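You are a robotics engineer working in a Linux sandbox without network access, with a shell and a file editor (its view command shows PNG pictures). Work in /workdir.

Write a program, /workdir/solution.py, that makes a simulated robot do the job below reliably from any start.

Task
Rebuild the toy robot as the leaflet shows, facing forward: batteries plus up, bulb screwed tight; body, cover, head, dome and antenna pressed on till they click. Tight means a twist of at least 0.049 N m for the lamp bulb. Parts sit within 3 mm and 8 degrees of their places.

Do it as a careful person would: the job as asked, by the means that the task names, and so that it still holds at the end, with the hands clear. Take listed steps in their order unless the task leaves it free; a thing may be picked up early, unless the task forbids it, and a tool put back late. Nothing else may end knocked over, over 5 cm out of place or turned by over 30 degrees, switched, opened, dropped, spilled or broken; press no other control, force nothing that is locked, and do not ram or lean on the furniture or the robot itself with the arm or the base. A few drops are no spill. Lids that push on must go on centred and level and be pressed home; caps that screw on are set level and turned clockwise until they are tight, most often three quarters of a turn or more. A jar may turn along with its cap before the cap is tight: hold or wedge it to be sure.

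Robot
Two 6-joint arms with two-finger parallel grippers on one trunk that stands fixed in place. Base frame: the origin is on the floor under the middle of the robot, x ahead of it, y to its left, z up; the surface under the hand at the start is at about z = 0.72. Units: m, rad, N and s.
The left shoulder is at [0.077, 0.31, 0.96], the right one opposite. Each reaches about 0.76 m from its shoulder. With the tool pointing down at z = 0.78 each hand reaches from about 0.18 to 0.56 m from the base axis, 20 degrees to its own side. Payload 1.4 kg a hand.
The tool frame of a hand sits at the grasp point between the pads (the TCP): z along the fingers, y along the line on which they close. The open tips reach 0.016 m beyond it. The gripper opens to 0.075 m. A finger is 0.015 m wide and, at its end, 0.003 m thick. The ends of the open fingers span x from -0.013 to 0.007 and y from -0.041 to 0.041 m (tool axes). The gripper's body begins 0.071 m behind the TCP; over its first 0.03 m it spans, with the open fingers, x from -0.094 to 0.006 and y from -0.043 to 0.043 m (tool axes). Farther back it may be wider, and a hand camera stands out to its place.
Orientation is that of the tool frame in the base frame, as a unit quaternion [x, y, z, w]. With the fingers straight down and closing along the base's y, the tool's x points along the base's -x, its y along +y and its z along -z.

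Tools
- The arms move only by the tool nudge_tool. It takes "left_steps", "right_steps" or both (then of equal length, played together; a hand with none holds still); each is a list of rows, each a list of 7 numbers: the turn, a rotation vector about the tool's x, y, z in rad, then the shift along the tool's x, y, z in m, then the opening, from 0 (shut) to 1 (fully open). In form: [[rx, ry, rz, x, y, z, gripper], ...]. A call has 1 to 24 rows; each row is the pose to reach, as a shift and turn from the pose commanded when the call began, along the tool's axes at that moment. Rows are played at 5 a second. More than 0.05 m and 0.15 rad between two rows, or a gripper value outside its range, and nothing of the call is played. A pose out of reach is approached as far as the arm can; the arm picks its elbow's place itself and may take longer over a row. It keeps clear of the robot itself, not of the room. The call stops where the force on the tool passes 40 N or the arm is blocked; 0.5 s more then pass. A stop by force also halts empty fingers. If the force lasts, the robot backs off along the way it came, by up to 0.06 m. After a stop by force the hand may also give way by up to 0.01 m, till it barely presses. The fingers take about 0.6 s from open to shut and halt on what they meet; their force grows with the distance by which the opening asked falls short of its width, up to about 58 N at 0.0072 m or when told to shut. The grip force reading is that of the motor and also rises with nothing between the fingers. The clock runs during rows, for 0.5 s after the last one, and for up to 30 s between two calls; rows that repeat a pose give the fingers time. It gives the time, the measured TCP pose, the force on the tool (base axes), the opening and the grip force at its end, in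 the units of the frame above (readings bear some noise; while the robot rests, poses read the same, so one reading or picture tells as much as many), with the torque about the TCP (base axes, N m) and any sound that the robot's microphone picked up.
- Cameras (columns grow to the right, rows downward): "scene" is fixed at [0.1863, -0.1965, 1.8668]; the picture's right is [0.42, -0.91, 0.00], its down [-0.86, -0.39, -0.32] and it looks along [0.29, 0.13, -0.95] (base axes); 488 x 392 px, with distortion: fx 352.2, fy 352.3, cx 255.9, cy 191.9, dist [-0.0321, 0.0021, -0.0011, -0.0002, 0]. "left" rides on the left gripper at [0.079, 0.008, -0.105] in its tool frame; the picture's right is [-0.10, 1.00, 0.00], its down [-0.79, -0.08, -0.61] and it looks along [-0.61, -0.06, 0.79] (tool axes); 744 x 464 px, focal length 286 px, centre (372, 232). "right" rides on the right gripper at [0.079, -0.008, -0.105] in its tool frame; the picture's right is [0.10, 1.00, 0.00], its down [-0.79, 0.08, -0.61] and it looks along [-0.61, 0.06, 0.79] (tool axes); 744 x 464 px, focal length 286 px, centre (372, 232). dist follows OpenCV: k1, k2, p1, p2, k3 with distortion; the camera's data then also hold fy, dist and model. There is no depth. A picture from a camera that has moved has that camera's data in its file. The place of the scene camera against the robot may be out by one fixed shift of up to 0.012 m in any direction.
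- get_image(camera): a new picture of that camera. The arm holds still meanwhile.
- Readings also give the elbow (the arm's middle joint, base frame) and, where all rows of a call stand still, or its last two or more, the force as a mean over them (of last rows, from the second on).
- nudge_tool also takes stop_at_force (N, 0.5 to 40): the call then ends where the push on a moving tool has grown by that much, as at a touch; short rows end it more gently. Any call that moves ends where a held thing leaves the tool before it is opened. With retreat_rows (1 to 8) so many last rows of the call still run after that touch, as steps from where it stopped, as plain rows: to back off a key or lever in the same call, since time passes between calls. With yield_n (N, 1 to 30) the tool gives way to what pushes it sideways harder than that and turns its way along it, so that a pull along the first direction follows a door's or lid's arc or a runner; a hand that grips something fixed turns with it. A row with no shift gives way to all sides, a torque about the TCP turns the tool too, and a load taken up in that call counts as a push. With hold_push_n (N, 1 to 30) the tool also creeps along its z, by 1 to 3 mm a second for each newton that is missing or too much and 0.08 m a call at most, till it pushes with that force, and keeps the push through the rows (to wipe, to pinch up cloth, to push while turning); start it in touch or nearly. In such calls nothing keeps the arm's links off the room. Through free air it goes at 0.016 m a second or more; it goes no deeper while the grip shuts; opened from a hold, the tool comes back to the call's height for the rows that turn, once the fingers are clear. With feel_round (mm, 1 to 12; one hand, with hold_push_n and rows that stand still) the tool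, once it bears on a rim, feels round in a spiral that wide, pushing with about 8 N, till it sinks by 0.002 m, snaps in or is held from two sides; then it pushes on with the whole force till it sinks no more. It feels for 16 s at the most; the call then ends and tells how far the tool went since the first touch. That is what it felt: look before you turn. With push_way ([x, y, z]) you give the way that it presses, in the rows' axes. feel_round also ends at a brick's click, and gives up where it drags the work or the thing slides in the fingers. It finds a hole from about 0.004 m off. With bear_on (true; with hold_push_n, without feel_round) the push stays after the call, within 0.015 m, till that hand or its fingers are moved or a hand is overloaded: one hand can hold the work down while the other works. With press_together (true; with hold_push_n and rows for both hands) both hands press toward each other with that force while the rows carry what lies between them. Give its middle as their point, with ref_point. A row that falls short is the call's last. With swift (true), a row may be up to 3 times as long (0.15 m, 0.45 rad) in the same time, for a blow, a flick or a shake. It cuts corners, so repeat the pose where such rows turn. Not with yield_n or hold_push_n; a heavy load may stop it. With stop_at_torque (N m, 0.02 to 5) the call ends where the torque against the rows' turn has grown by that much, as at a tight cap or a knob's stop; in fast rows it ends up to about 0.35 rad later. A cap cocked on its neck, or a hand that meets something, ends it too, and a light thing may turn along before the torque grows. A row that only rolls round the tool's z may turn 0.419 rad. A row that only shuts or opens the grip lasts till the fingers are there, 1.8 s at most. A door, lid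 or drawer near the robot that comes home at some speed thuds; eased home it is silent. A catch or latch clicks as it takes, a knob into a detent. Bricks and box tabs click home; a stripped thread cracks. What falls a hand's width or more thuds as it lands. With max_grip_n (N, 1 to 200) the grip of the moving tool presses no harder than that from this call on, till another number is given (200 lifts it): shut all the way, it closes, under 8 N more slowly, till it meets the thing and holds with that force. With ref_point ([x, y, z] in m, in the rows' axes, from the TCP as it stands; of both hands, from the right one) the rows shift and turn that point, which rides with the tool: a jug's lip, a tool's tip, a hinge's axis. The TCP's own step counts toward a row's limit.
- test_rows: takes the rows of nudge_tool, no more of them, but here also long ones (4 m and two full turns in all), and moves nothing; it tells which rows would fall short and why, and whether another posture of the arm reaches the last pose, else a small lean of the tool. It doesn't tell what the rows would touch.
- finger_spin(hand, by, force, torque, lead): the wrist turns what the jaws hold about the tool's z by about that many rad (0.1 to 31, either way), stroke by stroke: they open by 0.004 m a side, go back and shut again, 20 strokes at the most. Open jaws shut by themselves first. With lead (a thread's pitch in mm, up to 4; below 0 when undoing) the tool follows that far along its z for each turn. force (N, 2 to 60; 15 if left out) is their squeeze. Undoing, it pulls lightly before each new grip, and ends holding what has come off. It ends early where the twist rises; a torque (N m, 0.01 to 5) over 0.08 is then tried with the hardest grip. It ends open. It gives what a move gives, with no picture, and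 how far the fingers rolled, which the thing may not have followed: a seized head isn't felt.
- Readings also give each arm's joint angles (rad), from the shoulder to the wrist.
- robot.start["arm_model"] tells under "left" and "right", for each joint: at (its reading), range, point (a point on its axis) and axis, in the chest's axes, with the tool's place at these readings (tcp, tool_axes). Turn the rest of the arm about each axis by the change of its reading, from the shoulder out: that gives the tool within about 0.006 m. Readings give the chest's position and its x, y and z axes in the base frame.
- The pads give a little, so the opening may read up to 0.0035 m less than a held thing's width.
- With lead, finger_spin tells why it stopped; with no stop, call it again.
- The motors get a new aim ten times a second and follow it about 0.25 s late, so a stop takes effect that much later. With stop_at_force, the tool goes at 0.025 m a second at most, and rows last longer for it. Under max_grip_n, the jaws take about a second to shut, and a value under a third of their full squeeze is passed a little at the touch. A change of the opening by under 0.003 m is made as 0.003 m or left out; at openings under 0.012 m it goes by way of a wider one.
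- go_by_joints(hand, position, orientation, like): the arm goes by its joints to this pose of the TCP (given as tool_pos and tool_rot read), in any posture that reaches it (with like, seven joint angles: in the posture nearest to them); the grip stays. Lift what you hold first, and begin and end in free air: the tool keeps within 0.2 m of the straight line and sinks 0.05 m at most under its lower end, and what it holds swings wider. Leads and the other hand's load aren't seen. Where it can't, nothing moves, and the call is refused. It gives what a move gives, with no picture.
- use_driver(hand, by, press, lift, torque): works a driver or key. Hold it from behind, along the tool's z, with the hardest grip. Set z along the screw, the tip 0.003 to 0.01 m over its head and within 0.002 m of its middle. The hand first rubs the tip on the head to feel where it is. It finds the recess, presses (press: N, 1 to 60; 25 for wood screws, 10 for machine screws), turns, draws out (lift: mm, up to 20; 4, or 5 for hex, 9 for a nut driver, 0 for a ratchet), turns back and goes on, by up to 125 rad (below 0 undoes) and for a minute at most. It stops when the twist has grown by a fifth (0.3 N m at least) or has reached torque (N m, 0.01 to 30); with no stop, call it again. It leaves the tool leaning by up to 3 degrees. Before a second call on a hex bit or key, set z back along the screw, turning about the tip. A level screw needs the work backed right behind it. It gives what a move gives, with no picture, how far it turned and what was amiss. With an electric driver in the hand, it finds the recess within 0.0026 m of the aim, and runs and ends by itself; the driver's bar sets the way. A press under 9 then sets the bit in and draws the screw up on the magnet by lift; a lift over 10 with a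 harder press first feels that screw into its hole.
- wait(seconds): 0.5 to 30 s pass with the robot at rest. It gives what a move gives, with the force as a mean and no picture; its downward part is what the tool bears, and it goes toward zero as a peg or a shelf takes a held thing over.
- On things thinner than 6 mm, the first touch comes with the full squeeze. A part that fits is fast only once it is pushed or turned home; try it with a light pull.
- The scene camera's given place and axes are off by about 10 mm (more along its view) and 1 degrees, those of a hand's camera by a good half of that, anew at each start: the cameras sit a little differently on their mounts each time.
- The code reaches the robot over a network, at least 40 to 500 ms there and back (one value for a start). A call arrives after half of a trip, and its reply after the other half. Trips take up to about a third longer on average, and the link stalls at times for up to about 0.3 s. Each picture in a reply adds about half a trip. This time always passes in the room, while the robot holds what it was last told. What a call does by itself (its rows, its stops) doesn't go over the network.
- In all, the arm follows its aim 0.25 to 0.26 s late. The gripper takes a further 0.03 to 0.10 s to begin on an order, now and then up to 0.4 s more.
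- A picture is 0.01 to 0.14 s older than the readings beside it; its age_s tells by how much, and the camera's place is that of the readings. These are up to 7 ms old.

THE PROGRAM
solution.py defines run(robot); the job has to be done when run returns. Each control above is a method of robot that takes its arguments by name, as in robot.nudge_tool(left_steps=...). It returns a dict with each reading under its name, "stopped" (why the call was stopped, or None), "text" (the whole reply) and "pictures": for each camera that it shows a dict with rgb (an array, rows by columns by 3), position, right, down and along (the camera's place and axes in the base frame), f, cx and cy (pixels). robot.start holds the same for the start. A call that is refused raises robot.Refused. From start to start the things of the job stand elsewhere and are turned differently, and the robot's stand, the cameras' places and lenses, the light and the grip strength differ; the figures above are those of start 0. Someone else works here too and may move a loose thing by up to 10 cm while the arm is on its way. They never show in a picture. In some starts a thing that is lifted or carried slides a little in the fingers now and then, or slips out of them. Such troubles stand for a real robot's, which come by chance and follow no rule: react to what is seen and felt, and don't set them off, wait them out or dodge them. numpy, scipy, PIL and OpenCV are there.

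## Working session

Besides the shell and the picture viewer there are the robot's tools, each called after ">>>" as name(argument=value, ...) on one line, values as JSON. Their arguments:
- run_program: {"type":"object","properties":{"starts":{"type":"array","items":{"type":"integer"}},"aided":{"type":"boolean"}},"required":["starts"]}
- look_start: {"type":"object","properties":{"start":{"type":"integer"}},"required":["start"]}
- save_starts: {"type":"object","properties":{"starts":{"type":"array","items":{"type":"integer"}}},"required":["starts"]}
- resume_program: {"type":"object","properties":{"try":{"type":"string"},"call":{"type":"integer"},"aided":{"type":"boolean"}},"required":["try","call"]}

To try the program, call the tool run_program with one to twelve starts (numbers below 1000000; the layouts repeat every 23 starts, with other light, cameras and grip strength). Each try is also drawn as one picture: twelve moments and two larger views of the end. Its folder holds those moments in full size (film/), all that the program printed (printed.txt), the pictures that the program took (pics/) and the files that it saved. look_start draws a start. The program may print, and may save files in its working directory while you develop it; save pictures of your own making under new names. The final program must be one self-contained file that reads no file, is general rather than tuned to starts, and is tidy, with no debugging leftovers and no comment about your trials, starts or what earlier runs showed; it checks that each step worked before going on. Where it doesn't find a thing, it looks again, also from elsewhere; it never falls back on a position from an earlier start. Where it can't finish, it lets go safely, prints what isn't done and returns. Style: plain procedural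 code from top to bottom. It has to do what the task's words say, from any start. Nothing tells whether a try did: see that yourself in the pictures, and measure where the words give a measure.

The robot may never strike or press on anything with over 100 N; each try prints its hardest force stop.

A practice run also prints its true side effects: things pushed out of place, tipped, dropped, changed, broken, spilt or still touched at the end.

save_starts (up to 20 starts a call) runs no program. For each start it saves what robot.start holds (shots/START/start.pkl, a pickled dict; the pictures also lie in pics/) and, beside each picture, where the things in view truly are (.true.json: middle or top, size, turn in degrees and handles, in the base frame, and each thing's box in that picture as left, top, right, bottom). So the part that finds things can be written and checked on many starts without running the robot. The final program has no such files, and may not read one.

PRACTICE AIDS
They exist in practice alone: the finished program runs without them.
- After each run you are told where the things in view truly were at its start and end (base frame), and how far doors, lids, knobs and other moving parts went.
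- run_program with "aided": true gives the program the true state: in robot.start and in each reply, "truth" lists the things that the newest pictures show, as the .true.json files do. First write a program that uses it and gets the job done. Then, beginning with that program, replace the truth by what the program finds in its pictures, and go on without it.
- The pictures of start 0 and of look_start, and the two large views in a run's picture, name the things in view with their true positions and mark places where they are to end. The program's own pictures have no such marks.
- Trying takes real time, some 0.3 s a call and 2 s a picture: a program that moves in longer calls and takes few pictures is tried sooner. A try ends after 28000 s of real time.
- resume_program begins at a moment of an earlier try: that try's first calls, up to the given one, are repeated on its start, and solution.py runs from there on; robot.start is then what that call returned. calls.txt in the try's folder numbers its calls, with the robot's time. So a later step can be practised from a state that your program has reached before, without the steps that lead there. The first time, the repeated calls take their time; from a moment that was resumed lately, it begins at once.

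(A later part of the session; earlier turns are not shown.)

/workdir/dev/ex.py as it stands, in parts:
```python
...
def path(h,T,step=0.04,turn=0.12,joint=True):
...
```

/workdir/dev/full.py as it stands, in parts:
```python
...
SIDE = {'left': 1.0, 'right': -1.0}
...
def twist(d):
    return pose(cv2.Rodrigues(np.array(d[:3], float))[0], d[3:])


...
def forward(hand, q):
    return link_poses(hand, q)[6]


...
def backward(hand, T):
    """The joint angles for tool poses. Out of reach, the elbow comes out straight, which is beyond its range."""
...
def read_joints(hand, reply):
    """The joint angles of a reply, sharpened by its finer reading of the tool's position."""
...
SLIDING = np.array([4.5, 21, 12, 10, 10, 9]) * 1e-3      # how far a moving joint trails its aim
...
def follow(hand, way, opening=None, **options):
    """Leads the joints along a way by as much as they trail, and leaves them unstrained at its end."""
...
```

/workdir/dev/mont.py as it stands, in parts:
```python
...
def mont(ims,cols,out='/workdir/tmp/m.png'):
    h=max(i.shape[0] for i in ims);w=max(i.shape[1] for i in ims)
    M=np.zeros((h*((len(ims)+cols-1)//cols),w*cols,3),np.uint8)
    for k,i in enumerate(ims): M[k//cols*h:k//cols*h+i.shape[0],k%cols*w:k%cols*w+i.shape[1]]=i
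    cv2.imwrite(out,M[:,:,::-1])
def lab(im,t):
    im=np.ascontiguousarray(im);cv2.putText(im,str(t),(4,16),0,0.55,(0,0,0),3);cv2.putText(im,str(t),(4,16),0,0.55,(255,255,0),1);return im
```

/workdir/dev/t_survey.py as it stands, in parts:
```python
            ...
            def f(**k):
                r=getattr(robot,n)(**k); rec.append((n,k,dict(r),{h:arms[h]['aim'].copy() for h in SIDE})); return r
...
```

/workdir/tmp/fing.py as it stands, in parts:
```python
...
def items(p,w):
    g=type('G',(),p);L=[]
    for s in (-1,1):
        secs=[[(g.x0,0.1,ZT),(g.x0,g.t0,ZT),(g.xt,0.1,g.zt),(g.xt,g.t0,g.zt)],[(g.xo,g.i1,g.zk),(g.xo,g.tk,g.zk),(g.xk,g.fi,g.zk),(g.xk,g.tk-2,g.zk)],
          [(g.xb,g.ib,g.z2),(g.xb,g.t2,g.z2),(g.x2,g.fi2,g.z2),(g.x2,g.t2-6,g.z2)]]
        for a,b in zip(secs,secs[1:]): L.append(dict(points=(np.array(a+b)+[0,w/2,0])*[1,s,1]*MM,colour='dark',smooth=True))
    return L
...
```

```bash
cd /workdir; cat dev/t_survey.py dev/fake.py dev/tools.py dev/replay.py dev/rep.sh dev/mont.py dev/rect.py build.py; ls runs runs/010_start23 runs/010_start23/pics shots/0 shots/0/pics
```

```text
exec(compile(open('/workdir/dev/full.py').read(),'/workdir/dev/full.py','exec'))
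import pickle
def run(robot):
    rec=[]
    class R:
        Refused=robot.Refused; start=robot.start
        def __getattr__(s,n):
            def f(**k):
                r=getattr(robot,n)(**k); rec.append((n,k,dict(r),{h:arms[h]['aim'].copy() for h in SIDE})); return r
            return f
    begin(R())
    try:
        for hand in SIDE:
            calibrate_camera(hand)
            for q in lookouts(hand,{'left':[0,-24],'right':[-15,12]}[hand]): go(hand,q); take_view(hand)
            go(hand,home(hand))
    finally:
        pickle.dump(dict(start=dict(robot.start),rec=rec),open('rec.pkl','wb'))
"""a perfect robot for logic tests"""
import numpy as np,pickle
class Fake:
    class Refused(Exception): pass
    def __init__(s,G,start):
        s.G=G; s.start=pickle.load(open(f'/workdir/shots/{start}/start.pkl','rb')); s.n=0; s.rows=0; s.pics=0
        s.q={h:G['read_joints'](h,s.start) for h in G['SIDE']}; s.C={h:G['forward'](h,s.q[h]) for h in s.q}; s.w={h:0.075 for h in s.q}
    def reply(s):
        r=dict(stopped=None,text='',t=0); s.n+=1
        for h,q in s.q.items():
            g=-s.G['SIDE'][h]
            r[h+'_joint angles']=[g*q[0],q[1],0,q[2],q[3],g*q[4]+np.pi/2,g*q[5]]; r[h+'_tool_pos']=s.G['forward'](h,q)[:3,3]; r[h+'_gripper_width']=s.w[h]
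        return r
    def nudge_tool(s,**k):
        G=s.G
        for h in s.q:
            if h+'_steps' in k:
                rows=np.array(k[h+'_steps']); assert len(rows)<=24; s.rows+=len(rows)
                P=[np.eye(4)]+[G['twist'](r[:6]) for r in rows]
                for a,b in zip(P,P[1:]): assert np.linalg.norm((G['inv'](a)@b)[:3,3])<0.05 and G['angle_of'](G['inv'](a)@b)<0.15
                s.C[h]=s.C[h]@P[-1]; s.q[h]=G['backward'](h,s.C[h]); s.w[h]=rows[-1,6]*0.075
        return s.reply()
    def go_by_joints(s,hand,position,orientation):
        s.C[hand]=s.G['pose'](s.G['Rotation'].from_quat(orientation).as_matrix(),position); return s.reply()
    def get_image(s,camera):
        s.pics+=1
        print(camera,np.round(s.G['where'](camera+' camera')[:3,3],3),np.round(s.G['where'](camera+' camera')[:3,2],2),np.round(s.q[camera],2),s.rows)
        return dict(pictures={camera:s.start['pictures'][camera]})
"""dev helpers; exec'd after full.py"""
import pickle,time,sys,os
sys.path.insert(0,'/workdir/dev')
from mont import mont,lab
np.set_printoptions(precision=2,suppress=True,linewidth=190)
TN={'track base':'base','robot leg':'leg','robot body':'body','robot head':'head','battery':'battery','lamp bulb':'bulb','lamp dome':'dome','antenna':'antenna','dial panel':'panel','shoulder cover':'cover','robot arm':'arm'}
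def truth_list(truth):
    out=[]
    for t in truth or []:
        k=TN.get(t['name']) or (('rack' if t['centre'][2]>0.745 else 'tray') if t['name']=='foam block' else None)
        if k: out.append((k,np.array(t['centre']),t['yaw'],t.get('tilt',0)))
    return out
def yaw_tilt(T): return np.degrees(np.arctan2(T[1,0],T[0,0])),np.degrees(np.arccos(np.clip(T[2,2],-1,1)))
def overlay(rgb,view,hand,names=None,zoom=1):
    im=cv2.resize(rgb,None,fx=zoom,fy=zoom,interpolation=cv2.INTER_CUBIC); eye=where(hand+' camera')
    for n in names or known():
        if n not in frames: continue
        T=inv(eye)@where(n); m=shape(n)
        if apply(T,m['middle'])[2]<0.03: continue
        for p in project(view,apply(T,outline(view,m,T,screens_for(eye,n,middle_of(n),m['radius']))[0])):
            cv2.circle(im,tuple(np.round(((p+.5)*zoom-.5)*8).astype(int).tolist()),4,(255,0,255) if frames[n]['misses'] else (0,255,255),-1,cv2.LINE_AA,3)
    return np.ascontiguousarray(im[::-1,::-1])
def compare(truth):
    pairs=[];bad=[]
    for n in FOAMS+PARTS:
        c=[t for t in truth if t[0]==kind_of(n)]
        if n not in frames: bad.append(n+':MISSING'); continue
        if c: pairs.append((n,min(c,key=lambda t:np.linalg.norm(t[1]-middle_of(n)))))
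    if not pairs: return bad,0
    d=np.array([middle_of(n)-t[1] for n,t in pairs]); P=np.array([t[1] for n,t in pairs])
    good=np.linalg.norm(d-np.median(d,0),axis=1)<0.012
    A=np.zeros((len(d),2,3));A[:,0,0]=A[:,1,1]=1;A[:,0,2]=-P[:,1];A[:,1,2]=P[:,0]-0.5
    x=np.linalg.lstsq(A[good].reshape(-1,3),d[good,:2].ravel(),rcond=None)[0]; d[:,:2]-=A@x
    for (n,t),e in zip(pairs,d):
        y,tl=yaw_tilt(where(n));k=kind_of(n)
        dy=(y-t[2]+180)%360-180
        if k=='leg': dy=(dy+90)%180-90
        if k in ROUND or t[3]>45: dy=0
        dt=tl-t[3]
        if k=='leg' and tl>135: dt-=180
        if np.linalg.norm(e)>0.003 or abs(dy)>4 or abs(dt)>5 or frames[n]['misses']: bad.append(f"{n}:{np.round(e*1e3).astype(int).tolist()} y{dy:.0f} t{dt:.0f} m{frames[n]['misses']}")
    return bad,np.median(np.linalg.norm(d,axis=1))*1e3
exec(compile(open('/workdir/dev/full.py').read(),'/workdir/dev/full.py','exec'));exec(open('/workdir/dev/tools.py').read())
_search=search;CUR={};STATS=[]
def search(view,hand,name,colour,pixel,least):
    f=_search(view,hand,name,colour,pixel,0.45)
    if f:
        c=apply(where(hand+' camera')@f['pose'],shape(name)['middle']);d=min([np.linalg.norm(c-t[1]) for t in CUR['truth'] if t[0]==kind_of(name)]+[9])
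        STATS.append((kind_of(name),d<0.035,f['score']*f['shown']/(f['shown']+3),f['edges'],f['colours'],f['shown']))
    return _search(view,hand,name,colour,pixel,least) if f else None
def replay(start,verbose=False,show=None):
    D=pickle.load(open(f'/workdir/runs/010_start{start}/rec.pkl','rb'))
    class R: pass
    r=R();r.start=D['start'];begin(r);now.pop('shop',None);cnt={'left':0,'right':0};ims=[];truth={}
    t0=time.process_time();fing=[]
    for n,k,rep,aim in D['rec']:
        if n!='get_image': take_in(rep);continue
        h=k['camera'];r.get_image=lambda camera:rep;cnt[h]+=1
        for t in truth_list(rep['truth']): truth[t[0],tuple(np.round(t[1],2)) if t[0] in('leg','arm','battery') else 0]=t
        if cnt[h]<=2: fing.append(sight_fingers(take_view(h),h));continue
        CUR['truth']=truth_list(rep['truth']);before=set(known());sc=look(h)
        if verbose: print(h,cnt[h],{k:round(float(v),2) for k,v in sc.items() if v},'NEW',set(known())-before)
        if show is not None: ims.append(lab(overlay(rep['pictures'][h]['rgb'],make_view(rep['pictures'][h],1),h)[130:],f'{h}{cnt[h]}'))
    print(start,all(fing),'cpu %.0f'%(time.process_time()-t0),*compare(list(truth.values())),flush=True)
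    if show is not None: mont([ims[i] for i in show],2)
if __name__=='__main__':
    for s in sys.argv[1:] or (23,24,25,27,29,31,32,33,35,39,43,44): replay(s)
    pickle.dump(STATS,open(f'/workdir/tmp/stats{sys.argv[1]}.pkl','wb'))
cd /workdir; python build.py; export OMP_NUM_THREADS=1 OPENBLAS_NUM_THREADS=1; cd dev; (python replay.py 23 24 25 27 29 31 > ../tmp/a.txt 2>&1 & python replay.py 32 33 35 39 43 44 > ../tmp/b.txt 2>&1; wait); cat ../tmp/a.txt ../tmp/b.txt
python - <<'F'
import pickle,numpy as np
S=sum([pickle.load(open(f'/workdir/tmp/stats{s}.pkl','rb')) for s in (23,32)],[])
for k in sorted({s[0] for s in S}): print(k,'true',*[int(100*x) for x in sorted(s[2] for s in S if s[0]==k and s[1])][:14],'| false',*[int(100*x) for x in sorted(s[2] for s in S if s[0]==k and not s[1])][::-1][:6])
F
import sys,pickle,cv2,numpy as np
def mont(ims,cols,out='/workdir/tmp/m.png'):
    h=max(i.shape[0] for i in ims);w=max(i.shape[1] for i in ims)
    M=np.zeros((h*((len(ims)+cols-1)//cols),w*cols,3),np.uint8)
    for k,i in enumerate(ims): M[k//cols*h:k//cols*h+i.shape[0],k%cols*w:k%cols*w+i.shape[1]]=i
    cv2.imwrite(out,M[:,:,::-1])
def lab(im,t):
    im=np.ascontiguousarray(im);cv2.putText(im,str(t),(4,16),0,0.55,(0,0,0),3);cv2.putText(im,str(t),(4,16),0,0.55,(255,255,0),1);return im
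exec(open('/workdir/dev/closeups.py').read().split("if __name__")[0])
def upright_fits(kind,zmax=0.24):
    m=model_of(kind)
    for tag,h,view,rgb,px,u,t in each(kind,zmax):
        if t[3]>3: continue
        eye=where(h+' camera');T=inv(eye)@shift(t[1])@turn(2,t[2]*DEG)@shift(-m['middle'])
        oth=screens_for(eye,kind,t[1],0.05)
        if kind=='panel': oth.append((screens_of([block((-60,60),(-60,60),(-20,12),'any')]),inv(T),0.0))
        st=[p for d in (-0.012,0,0.012) for p in slide(view,m,rise(d)@T,50,oth[:2])]
        if not st: continue
        S=max(st,key=lambda p:p[0])[1]
        if kind=='panel': oth[-1]=(oth[-1][0],inv(S),0.0)
        f=fit(view,m,S,spread_about(eye@S,m['middle'],3,10),oth,None,(6,4,2.5,2,1.4,.8))
        if kind=='panel':
            oth[-1]=(oth[-1][0],inv(f['pose']),0.0);f=fit(view,m,f['pose'],spread_about(eye@S,m['middle'],3,10),oth)
        yield tag,view,rgb,f,oth
def face(rgb,view,T,axis,side,at,us,vs,k=6):
    U,V=np.meshgrid(np.arange(us[0],us[1],1/k)+.5/k,np.arange(vs[1],vs[0],-1/k)-.5/k)
    P=np.insert(np.stack([U,V],-1),axis,at,2)*MM
    im=cv2.remap((255*(rgb/255.)**.7).astype(np.uint8),project(view,apply(T,P.reshape(-1,3))).reshape(U.shape+(2,)).astype(np.float32),None,cv2.INTER_CUBIC)
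    for x in range(-100,100,10):
        for y in range(-100,100,10): cv2.circle(im,(int((x-us[0])*k),int((vs[1]-y)*k)),1,(255,0,255),-1)
    return im
if __name__=='__main__':
  ims=[]
  for kind,at,us,vs in (('panel',-2,(-30,30),(5,65)),('cover',-26,(-30,30),(-20,40)),('head',-22,(-30,30),(-10,50))):
    L=[]
    for tag,view,rgb,f,oth in upright_fits(kind):
        T=f['pose'];c=-unit(inv(T)[:3,3]-model_of(kind)['middle'])[1]
        L.append((c*f['edges']**2,lab(face(rgb,view,T,1,-1,at,us,vs),f"{tag} {c:.2f} e{f['edges']:.2f}")))
    ims+=[x[1] for x in sorted(L,key=lambda x:-x[0])[:4]]
  mont(ims,4)
import glob,sys
src=''.join(open(f).read() for f in sorted(glob.glob('/workdir/src/*.py')))
open('/workdir/dev/full.py','w').write(src)
if len(sys.argv)>1 and sys.argv[1]=='final': open('/workdir/solution.py','w').write(src)
runs:
003_start9
004_start9
005_start9
006_start9
007_start1
007_start2
007_start3
008_start0
008_start1
008_start10
008_start3
009_start0
009_start9
010_start23
010_start24
010_start25
010_start27
010_start29
010_start31
010_start32
010_start33
010_start35
010_start39
010_start43
010_start44

runs/010_start23:
calls.txt
film
film.png
pics
printed.txt
rec.pkl
solution.py

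runs/010_start23/pics:
000_left.json
000_left.png
000_right.json
000_right.png
000_scene.json
000_scene.png
003_left.json
003_left.png
005_left.json
005_left.png
009_left.json
009_left.png
012_left.json
012_left.png
014_left.json
014_left.png
017_left.json
017_left.png
019_left.json
019_left.png
022_left.json
022_left.png
027_right.json
027_right.png
029_right.json
029_right.png
033_right.json
033_right.png
035_right.json
035_right.png
037_right.json
037_right.png
040_right.json
040_right.png
043_right.json
043_right.png
045_right.json
045_right.png

shots/0:
pics
start.pkl

shots/0/pics:
000_left.json
000_left.png
000_left.true.json
000_right.json
000_right.png
000_right.true.json
000_scene.json
000_scene.png
000_scene.true.json
```

View /workdir/start0/pics/000_scene.png

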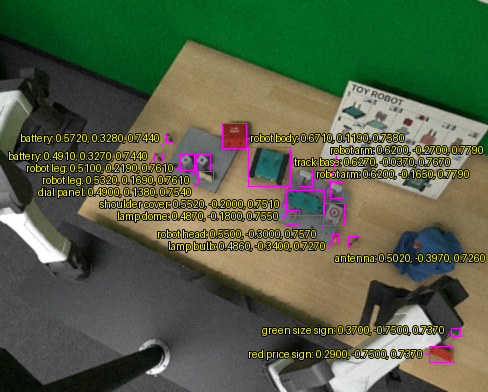

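```bash
cd /workdir; cat shots/0/pics/000_scene.true.json | python -c "
import json,sys
d=json.load(sys.stdin)
d=d if isinstance(d,list) else d.get('things',d)
for t in d: print({k:v for k,v in t.items() if k!='box'})
" | cut -c1-260; ls runs/006_start9/pics | wc -l; ls runs/00[3-9]*/pics | grep -c png
```

```text
{'name': 'track base', 'centre': [0.627, -0.037, 0.767], 'size': [0.12, 0.116, 0.094], 'yaw': -81.0, 'tilt': 0, 'foot_top_z': [0.72, 0.814]}
{'name': 'robot leg', 'centre': [0.532, 0.169, 0.761], 'size': [0.026, 0.03, 0.05], 'yaw': -13.0, 'tilt': 0, 'foot_top_z': [0.736, 0.786]}
{'name': 'robot leg', 'centre': [0.51, 0.219, 0.761], 'size': [0.026, 0.03, 0.05], 'yaw': 64.0, 'tilt': 0, 'foot_top_z': [0.736, 0.786]}
{'name': 'battery', 'centre': [0.491, 0.327, 0.744], 'size': [0.014, 0.014, 0.049], 'yaw': -100.0, 'tilt': 0, 'foot_top_z': [0.72, 0.769]}
{'name': 'battery', 'centre': [0.572, 0.328, 0.744], 'size': [0.014, 0.014, 0.049], 'yaw': -39.0, 'tilt': 0, 'foot_top_z': [0.72, 0.769]}
{'name': 'dial panel', 'centre': [0.49, 0.138, 0.754], 'size': [0.05, 0.004, 0.061], 'yaw': -90.0, 'tilt': 0, 'foot_top_z': [0.724, 0.785]}
{'name': 'robot arm', 'centre': [0.62, -0.165, 0.779], 'size': [0.04, 0.026, 0.076], 'yaw': -90.0, 'tilt': 2, 'foot_top_z': [0.74, 0.818]}
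{'name': 'robot arm', 'centre': [0.62, -0.27, 0.779], 'size': [0.04, 0.026, 0.076], 'yaw': -90.0, 'tilt': 2, 'foot_top_z': [0.74, 0.818]}
{'name': 'robot body', 'centre': [0.671, 0.119, 0.758], 'size': [0.078, 0.053, 0.075], 'yaw': 119.0, 'tilt': 103, 'foot_top_z': [0.719, 0.797]}
{'name': 'shoulder cover', 'centre': [0.552, -0.2, 0.751], 'size': [0.126, 0.053, 0.03], 'yaw': -90.0, 'tilt': 0, 'foot_top_z': [0.736, 0.766]}
{'name': 'robot head', 'centre': [0.55, -0.3, 0.757], 'size': [0.056, 0.044, 0.043], 'yaw': 0.0, 'tilt': 0, 'foot_top_z': [0.736, 0.779]}
{'name': 'lamp bulb', 'centre': [0.486, -0.34, 0.727], 'size': [0.015, 0.015, 0.029], 'yaw': -1.0, 'tilt': 90, 'foot_top_z': [0.72, 0.735]}
{'name': 'lamp dome', 'centre': [0.487, -0.18, 0.755], 'size': [0.04, 0.04, 0.039], 'yaw': -90.0, 'tilt': 0, 'foot_top_z': [0.736, 0.775]}
{'name': 'antenna', 'centre': [0.502, -0.397, 0.726], 'size': [0.012, 0.012, 0.048], 'yaw': -25.0, 'tilt': 90, 'foot_top_z': [0.72, 0.732]}
{'name': 'red price sign', 'centre': [0.29, -0.75, 0.737], 'size': [0.054, 0.026, 0.034], 'yaw': -90.0, 'tilt': 0, 'foot_top_z': [0.72, 0.754]}
{'name': 'green size sign', 'centre': [0.37, -0.75, 0.737], 'size': [0.054, 0.026, 0.034], 'yaw': -90.0, 'tilt': 0, 'foot_top_z': [0.72, 0.754]}
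86
314
```

```bash
cd /workdir; python - <<'E'
import sys,glob,cv2
sys.path.insert(0,'dev')
from mont import *
fs=sorted(glob.glob('runs/006_start9/pics/*.png'))
ims=[lab(cv2.resize(cv2.imread(f)[::-1,::-1,::-1].copy(),(248,155),interpolation=cv2.INTER_AREA),f.split('/')[-1][:-4]) for f in fs]
mont(ims,7)
E
ls tmp
```

```text
a.png
a.txt
all.txt
b.png
b.txt
cal.pkl
cal.py
col.py
fing.py
k.py
m.png
rec.pkl
stats23.pkl
stats32.pkl
t.py
t2.py
t3.py
v.py
```

View /workdir/tmp/m.png

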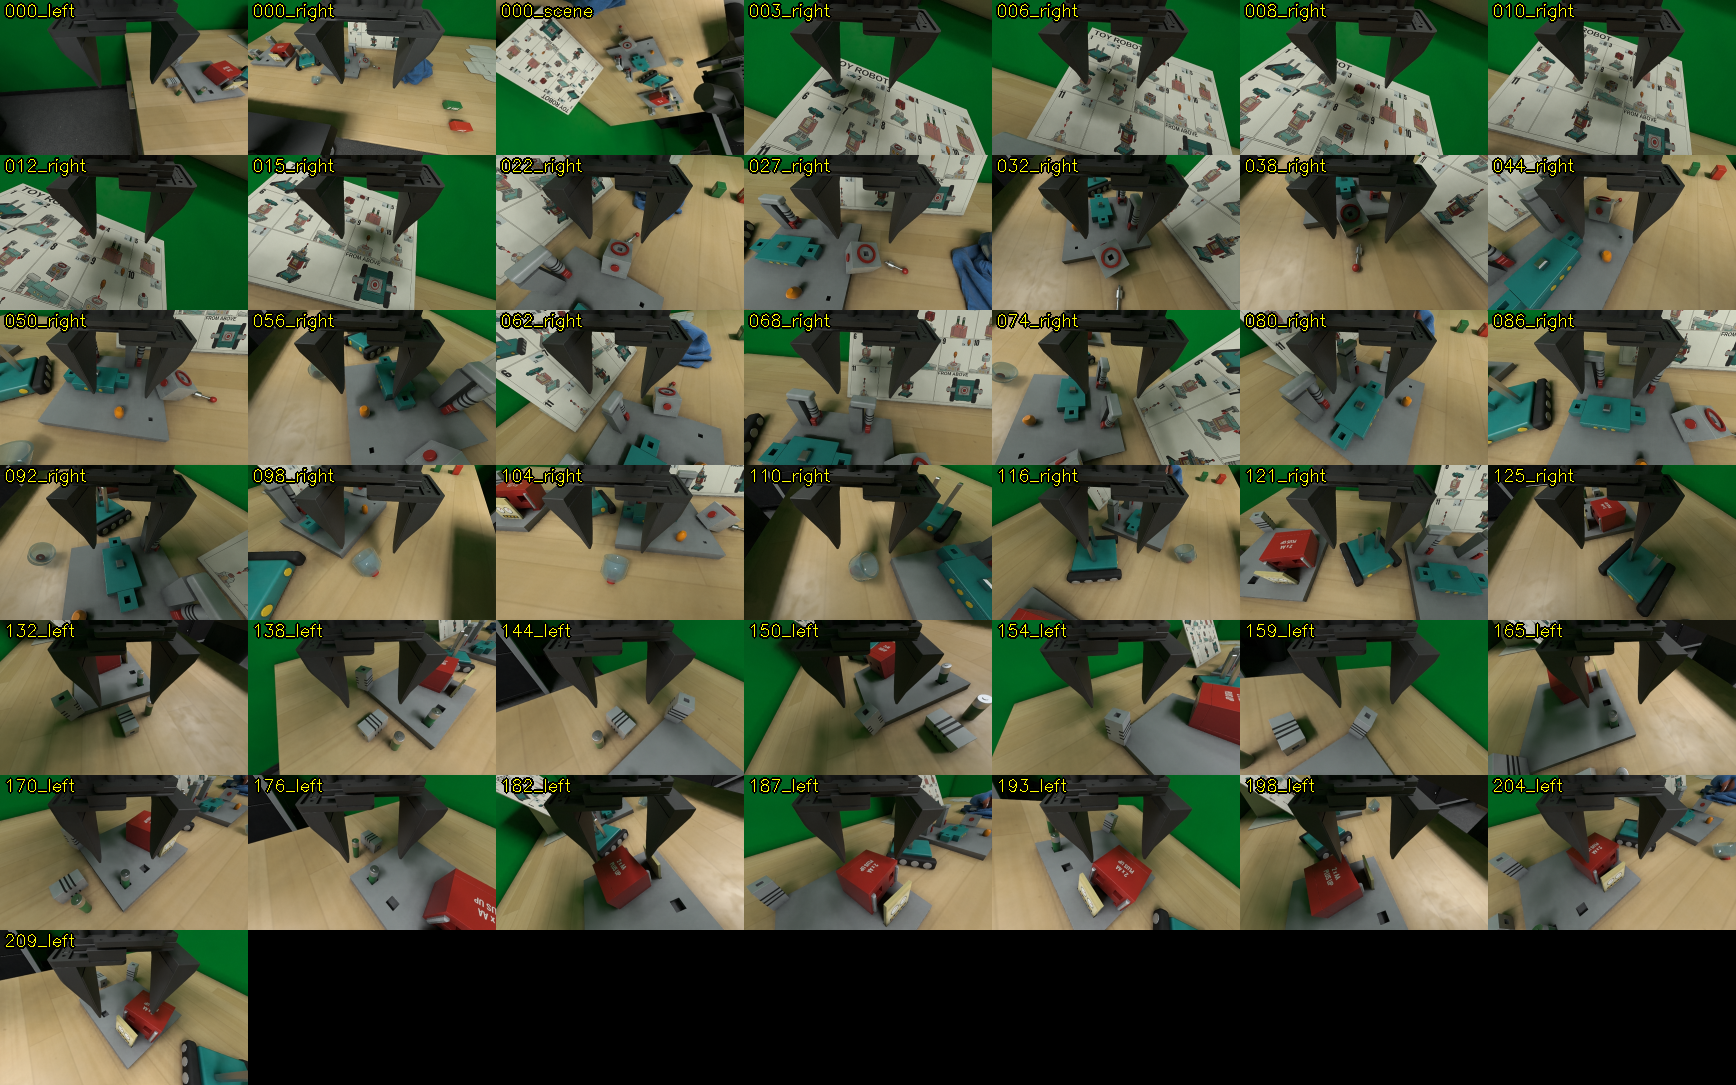

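```bash
cd /workdir; python - <<'E'
import sys,glob,cv2
sys.path.insert(0,'dev')
from mont import *
def g(n,x0,x1,y0,y1): 
    im=cv2.imread(f'runs/006_start9/pics/{n}_right.png')[::-1,::-1,::-1][y0:y1,x0:x1]
    return cv2.resize((255*(im/255.)**.8).astype('uint8'),None,fx=2,fy=2,interpolation=cv2.INTER_CUBIC)
mont([g('008',0,460,170,464),g('010',0,460,150,444),g('012',40,500,170,464),g('015',60,520,170,464)],2)
E
```

```text
(no output)
```

View /workdir/tmp/m.png

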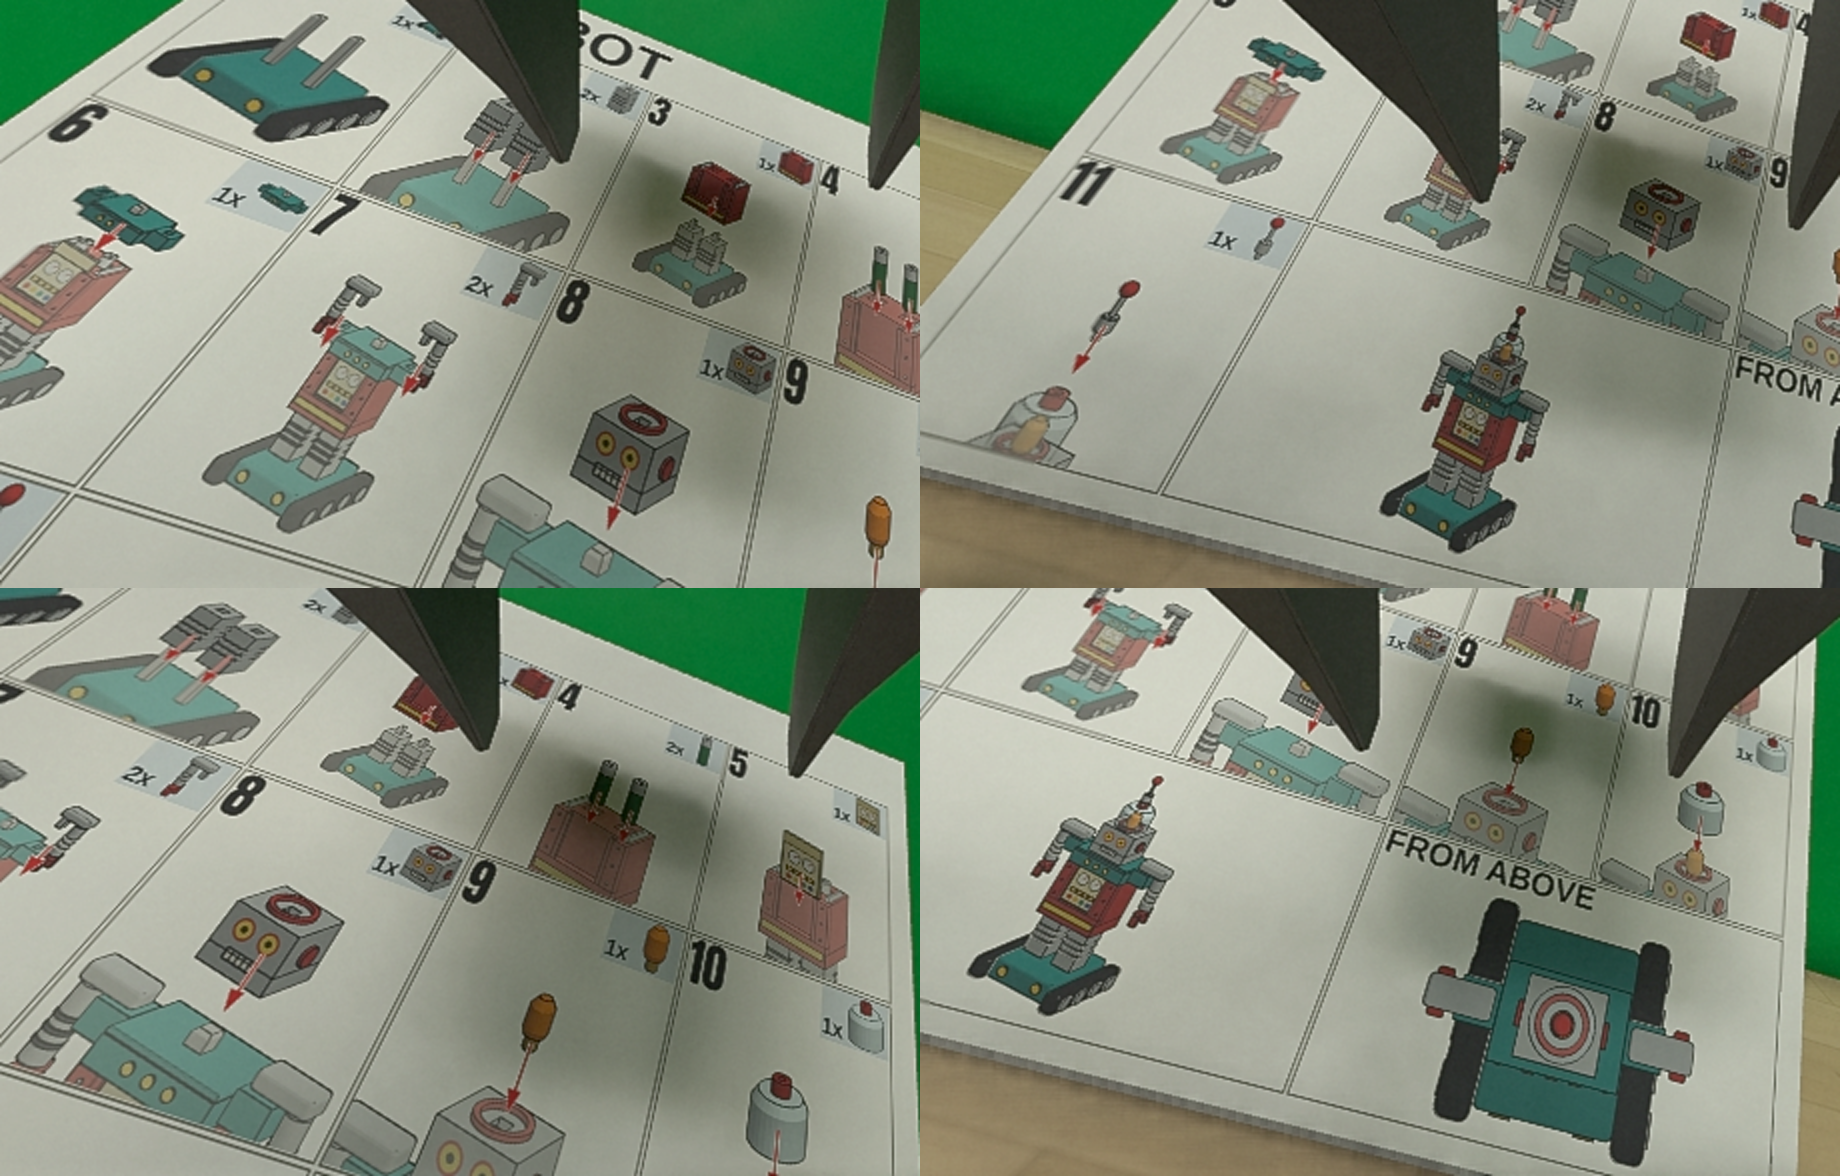

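```bash
cd /workdir; export OMP_NUM_THREADS=1 OPENBLAS_NUM_THREADS=1; python build.py; cat > tmp/chk.py <<'E'
exec(open('/workdir/dev/full.py').read());exec(open('/workdir/dev/tools.py').read())
E=[]
for s in (23,24,25,27,29,31,32,33,35,39,43,44):
    D=pickle.load(open(f'/workdir/runs/010_start{s}/rec.pkl','rb'));rec=D['rec'];prev={h:read_joints(h,D['start']) for h in SIDE};L=[]
    for i,(n,k,rep,aim) in enumerate(rec):
        if n!='nudge_tool': continue
        h='left' if 'left_steps' in k else 'right';rows=np.array(k[h+'_steps'])
        A=np.array([backward(h,forward(h,aim[h])@twist(r[:6])) for r in rows]);q=read_joints(h,rep)
        if len(rows)>4 and np.abs(A[-2]-A[-3]).max()<1e-5:
            sense=(A[-2]-A[-1])/SLIDING
            E.append((s,h=='left',*sense,*(q-A[-1])*1e3,*q));L.append(f"{h[0]} n{len(rows)} {np.round(sense,1)} {np.round((q-A[-1])*1e3)} dt {rep['t']-rec[i-1][2]['t']:.1f}")
        prev[h]=q
    if s in (23,): print('\n'.join(L))
E=np.array(E)
for j in range(6):
    for sg in (-1,1):
        m=E[:,2+j]*sg>0.8
        print(j+1,sg,m.sum(),'mean %.1f sd %.1f'%(E[m,8+j].mean(),E[m,8+j].std()),'| per start',np.round([E[m&(E[:,0]==s),8+j].mean() for s in np.unique(E[:,0])]))
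print(rec[-1][2]['text'])
E
python tmp/chk.py 2>&1 | grep -v Warn
```

```text
Traceback (most recent call last):
  File "/workdir/tmp/chk.py", line 11, in <module>
    E.append((s,h=='left',*sense,*(q-A[-1])*1e3,*q));L.append(f"{h[0]} n{len(rows)} {np.round(sense,1)} {np.round((q-A[-1])*1e3)} dt {rep['t']-rec[i-1][2]['t']:.1f}")
                                                                                                                                               ~~~~~~~~~~~^^^^^
KeyError: 't'
```

```bash
cd /workdir; export OMP_NUM_THREADS=1 OPENBLAS_NUM_THREADS=1; sed -i "s/ dt {rep\['t'\]-rec\[i-1\]\[2\]\['t'\]:.1f}/ t {rep['t']:.1f}/; s/print(rec\[-1\]\[2\]\['text'\])/print(rec[-1][2]['text'][:900])/" tmp/chk.py; python tmp/chk.py 2>&1 | grep -v -i warn
```

```text
  print(j+1,sg,m.sum(),'mean %.1f sd %.1f'%(E[m,8+j].mean(),E[m,8+j].std()),'| per start',np.round([E[m&(E[:,0]==s),8+j].mean() for s in np.unique(E[:,0])]))
  ret = ret.dtype.type(ret / rcount)
  ret = _var(a, axis=axis, dtype=dtype, out=out, ddof=ddof,
  arrmean = um.true_divide(arrmean, div, out=arrmean,
  ret = ret.dtype.type(ret / rcount)
l n9 [-1.   1.   1.  -1.   0.4 -1. ] [ 1.  4.  2.  3. -3. -4.] t 2.4
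l n13 [-1.   1.  -1.  -0.8  0.2 -1. ] [3. 2. 6. 4. 0. 2.] t 9.2
l n10 [-1.  -0.  -0.3 -0.2 -0.  -0.1] [-2. -1. -9.  3.  5.  2.] t 11.9
l n8 [ 0.3  1.  -1.  -1.  -0.5 -0.2] [-1. -5. 12.  8.  4. -2.] t 14.3
l n13 [ 1.   0.3 -0.5 -0.4 -0.2  0.1] [-1.  1. -5.  4. -6. -5.] t 17.6
l n12 [ 0.  -1.   1.   1.   0.2  0.2] [-1. -2.  0. -1. -3. -3.] t 20.8
l n10 [-1.   0.1  0.1  0.1  0.1  0.2] [ 0. -4.  2. -1.  2.  5.] t 23.5
l n15 [ 1.  -1.   0.9  1.  -0.   1. ] [ 2. -6.  3. -3. -7.  4.] t 27.2
r n11 [ 1.   1.   1.  -1.  -0.2  1. ] [-4. -0.  4.  1.  2. -3.] t 30.0
r n12 [ 1.   1.  -1.  -0.9 -0.1  1. ] [-7. -1.  1. -7. -4. -3.] t 36.6
r n11 [ 1.   0.1 -0.   0.3  0.2  0.1] [-6. -7.  7. -4.  2.  6.] t 39.5
r n7 [ 0.4  1.  -1.  -1.  -0.3 -0.7] [-5.  0. -4.  8.  0. -3.] t 41.6
r n12 [-1.  -0.   0.2 -0.3 -0.   0.1] [ 5.  5.  0.  2. -2. -6.] t 44.7
r n12 [-0.3 -1.   1.   1.   0.1  0.2] [ 3.  7. -4.  1.  2. -1.] t 47.8
r n11 [ 1.  -0.3  0.1  0.  -0.1 -0. ] [-2.  4.  0. -0. -0.  6.] t 50.9
r n12 [-1. -1.  1.  1.  0. -1.] [ 8. -6.  9. -6.  4.  5.] t 54.0
1 -1 72 mean 2.4 sd 2.0 | per start [2. 3. 2. 2. 2. 3. 2. 3. 0. 2. 3. 3.]
1 1 67 mean -3.0 sd 2.0 | per start [-3. -2. -2. -4. -3. -2. -3. -1. -4. -4. -4. -4.]
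2 -1 59 mean -0.8 sd 3.5 | per start [-2. -0.  0.  0. -3. -3.  0. -1. -0. -2. -0.  1.]
2 1 59 mean 0.1 sd 3.6 | per start [-0. -1.  1.  2. -1.  3. -1.  0.  1. -2. -1.  1.]
3 -1 48 mean 2.8 sd 5.6 | per start [ 4.  4.  0. -1.  8. -2.  6.  3.  5.  4.  2. -0.]
3 1 72 mean 1.5 sd 3.2 | per start [ 2.  2. -1.  2.  4.  2.  0.  2. -2.  4.  1.  2.]
4 -1 70 mean 3.5 sd 4.8 | per start [3. 2. 5. 5. 2. 6. 3. 2. 4. 1. 3. 5.]
4 1 48 mean -2.1 sd 2.3 | per start [-2. -4.  0. -3. -1. -3. -1. -3. -0. -4. -2. -2.]
5 -1 0 mean nan sd nan | per start [nan nan nan nan nan nan nan nan nan nan nan nan]
5 1 1 mean -1.7 sd 0.0 | per start [nan nan nan nan nan nan nan nan -2. nan nan nan]
6 -1 36 mean 1.4 sd 2.9 | per start [ 1.  1.  5.  2. -1.  1.  2.  2. -1.  1.  4.  1.]
6 1 31 mean -1.6 sd 2.9 | per start [-1. -2. -1. -4. -2.  3. -4.  2. -2. -3. -0. -2.]
t: 58.9
left_tool_pos: [0.2894, 0.4001, 0.9696]
left_tool_rot: [0.002, 1.0, 0.004, -0.001]
left_ft_force: [0.0, -0.6, -0.1]
left_wrist_torque: [-0.01, 0.0, -0.02]
left_gripper_width: 0.075
left_finger_force: 0.2
left_joint angles: [-0.346, 0.072, 0.0, 1.792, 1.276, 1.58, -0.349]
left_elbow: [0.097, 0.3132, 1.223]
right_tool_pos: [0.2908, -0.3987, 0.97]
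right_tool_rot: [-0.001, 1.0, -0.003, 0.001]
right_ft_force: [0.7, 1.3, 0.4]
right_wrist_torque: [-0.02, 0.02, -0.03]
right_gripper_width: 0.0748
right_finger_force: 0.0
right_joint angles: [-0.342, 0.073, 0.0, 1.789, 1.276, 1.574, -0.344]
right_elbow: [0.097, -0.313, 1.2231]
right joints allow a turn about the tool's z of: [2.618, -1.745]
chest position: [-0.0001, 0.0, 0.96]
chest axes: [[1.0, 0.0, 0.0], [0.0, 1.0, 0.0], [0.0, 0.0, 1.0]]
```

```bash
cd /workdir
python - <<'E'
import json,glob,numpy as np
for s in range(23):
    T={}
    for f in glob.glob(f'/workdir/shots/{s}/pics/*.true.json'):
        d=json.load(open(f)); d=d if isinstance(d,list) else d['things']
        for t in d: T[t['name'],tuple(t['centre'])]=t
    o=[]
    for (n,c),t in sorted(T.items()):
        k=n.split()[-1]
        if k in('base','body','head','dome','bulb','antenna','leg'): o.append(f"{k[:4]} {c[0]*1e3:.0f},{c[1]*1e3:.0f},{c[2]*1e3-720:.0f} y{t['yaw']:.0f} t{t['tilt']}")
    print(s,len(T),' | '.join(o))
E
```

```text
0 16 ante 502,-397,6 y-25 t90 | bulb 486,-340,7 y-1 t90 | dome 487,-180,35 y-90 t0 | body 671,119,38 y119 t103 | head 550,-300,37 y0 t0 | leg 510,219,41 y64 t0 | leg 532,169,41 y-13 t0 | base 627,-37,47 y-81 t0
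1 15 ante 454,-474,6 y-180 t90 | bulb 514,-550,7 y37 t90 | dome 368,-298,19 y109 t137 | body 586,-25,42 y-103 t90 | head 691,-497,22 y-92 t90 | leg 536,103,41 y175 t0 | leg 662,185,13 y2 t90 | base 556,-174,47 y-77 t0
2 15 ante 466,-399,6 y19 t90 | bulb 487,-440,7 y-143 t90 | dome 481,-200,35 y-80 t0 | body 605,45,42 y175 t90 | head 557,-398,32 y96 t33 | leg 547,262,25 y-66 t0 | leg 552,124,41 y-117 t0 | base 535,-78,47 y58 t0
3 15 ante 460,-443,6 y-139 t90 | bulb 466,-406,7 y38 t90 | dome 380,-178,19 y-8 t137 | body 625,62,42 y173 t90 | head 578,-417,21 y-132 t0 | leg 490,214,41 y83 t0 | leg 598,309,25 y58 t0 | base 625,-73,47 y99 t0
4 15 ante 447,-405,6 y77 t90 | bulb 484,-528,7 y120 t90 | dome 487,-330,35 y-90 t0 | body 624,-22,42 y70 t90 | head 537,-532,21 y-92 t0 | leg 486,96,41 y-121 t0 | leg 648,198,25 y-58 t0 | base 639,-194,47 y95 t0
5 16 ante 487,-410,6 y102 t90 | bulb 450,-362,7 y-179 t90 | dome 484,-198,35 y3 t0 | body 607,66,42 y149 t90 | head 576,-409,29 y-15 t25 | leg 477,300,25 y31 t0 | leg 571,273,25 y18 t0 | base 591,-85,47 y-83 t0
6 16 ante 343,-373,6 y68 t90 | bulb 430,-512,7 y86 t90 | dome 317,-315,20 y56 t90 | body 504,-22,42 y110 t90 | head 536,-504,31 y-146 t18 | leg 506,206,25 y140 t0 | leg 520,84,41 y8 t0 | base 596,-171,47 y-56 t0
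7 15 ante 451,-360,6 y169 t90 | bulb 485,-402,7 y-156 t90 | dome 370,-155,20 y-113 t90 | body 640,93,42 y-135 t90 | head 513,-351,37 y171 t0 | leg 577,197,41 y-89 t0 | leg 589,273,25 y-48 t0 | base 577,-63,47 y-40 t0
8 15 ante 401,-287,6 y81 t90 | bulb 613,-291,7 y131 t90 | dome 328,-213,19 y-51 t137 | body 601,93,42 y-95 t90 | head 496,-425,21 y122 t0 | leg 456,269,25 y109 t0 | leg 575,307,25 y40 t0 | base 487,-72,47 y46 t0
9 16 ante 503,-514,6 y71 t90 | bulb 437,-355,22 y-90 t0 | dome 356,-238,19 y-164 t137 | body 517,33,42 y-75 t90 | head 502,-448,32 y109 t23 | leg 506,233,15 y-173 t90 | leg 604,186,41 y-65 t0 | base 490,-121,47 y-60 t0
10 16 ante 456,-433,6 y87 t90 | bulb 487,-305,22 y-90 t0 | dome 388,-210,19 y42 t180 | body 601,49,42 y139 t90 | head 570,-419,21 y135 t0 | leg 554,159,41 y-107 t0 | leg 643,233,41 y-170 t0 | base 517,-91,47 y-99 t0
11 16 ante 466,-374,6 y19 t90 | bulb 450,-246,7 y-69 t90 | dome 469,-175,35 y161 t0 | body 608,125,42 y100 t90 | head 535,-329,37 y87 t0 | leg 474,344,25 y90 t0 | leg 537,253,41 y-84 t0 | base 595,-21,47 y-62 t0
12 16 ante 479,-424,6 y35 t90 | bulb 452,-244,7 y159 t90 | dome 479,-146,35 y-88 t0 | body 625,292,38 y-5 t70 | head 557,-376,21 y112 t0 | leg 419,222,13 y-112 t90 | leg 502,184,41 y-3 t0 | base 535,-17,47 y-26 t0
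13 16 ante 406,-279,6 y-68 t90 | bulb 471,-404,7 y-63 t90 | dome 393,-241,19 y146 t180 | body 574,63,42 y122 t90 | head 524,-369,37 y-103 t0 | leg 495,298,13 y-65 t90 | leg 643,166,41 y-88 t0 | base 591,-92,47 y-87 t0
14 16 ante 420,-414,6 y-114 t90 | bulb 416,-338,7 y-149 t90 | dome 414,-189,35 y-103 t0 | body 553,108,42 y93 t90 | head 515,-361,21 y162 t0 | leg 497,203,41 y12 t0 | leg 583,294,41 y0 t0 | base 537,-28,47 y161 t0
15 15 ante 467,-564,6 y20 t90 | bulb 449,-368,7 y170 t90 | dome 379,-297,19 y30 t137 | body 603,-24,42 y-33 t90 | head 571,-525,21 y-134 t0 | leg 486,196,25 y65 t0 | leg 534,54,41 y57 t0 | base 546,-179,47 y141 t0
16 16 ante 492,-474,6 y-122 t90 | bulb 490,-397,7 y72 t90 | dome 367,-224,19 y91 t135 | body 569,85,42 y-129 t90 | head 573,-410,29 y103 t21 | leg 481,186,41 y-174 t0 | leg 705,142,15 y-123 t90 | base 588,-73,47 y-4 t0
17 16 ante 454,-407,6 y-5 t90 | bulb 482,-446,7 y-28 t90 | dome 459,-196,35 y161 t0 | body 625,73,42 y9 t90 | head 540,-351,37 y-2 t0 | leg 545,146,41 y15 t0 | leg 698,159,13 y-170 t90 | base 645,-76,47 y163 t0
18 15 ante 459,-499,6 y174 t90 | bulb 473,-449,7 y42 t90 | dome 479,-298,35 y-129 t0 | body 645,26,42 y-132 t90 | head 574,-479,21 y-36 t0 | leg 562,98,41 y102 t0 | leg 579,243,13 y-171 t90 | base 663,-116,47 y-94 t0
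19 16 ante 445,-349,6 y158 t90 | bulb 478,-394,7 y3 t90 | dome 473,-240,35 y-30 t0 | body 584,82,42 y-20 t90 | head 566,-413,21 y-151 t0 | leg 576,278,25 y-115 t0 | leg 623,174,41 y-162 t0 | base 602,-72,47 y-39 t0
20 16 ante 447,-332,6 y81 t90 | dome 470,-74,20 y-130 t90 | body 667,84,39 y-68 t76 | head 520,-414,21 y-85 t0 | leg 472,290,13 y18 t90 | leg 577,284,25 y-87 t0 | base 609,-73,47 y-64 t0
21 16 ante 668,-275,6 y94 t90 | bulb 483,-347,7 y32 t90 | dome 370,-192,19 y115 t137 | body 539,126,42 y-114 t90 | head 647,-361,29 y36 t25 | leg 566,353,25 y-47 t0 | leg 571,207,41 y178 t0 | base 551,-28,47 y3 t0
22 14 ante 543,-469,6 y-71 t90 | dome 412,-94,19 y-129 t90 | body 643,73,42 y66 t90 | head 516,-376,37 y15 t0 | leg 546,125,41 y-33 t0 | leg 575,276,25 y102 t0 | base 599,-82,47 y159 t0
```

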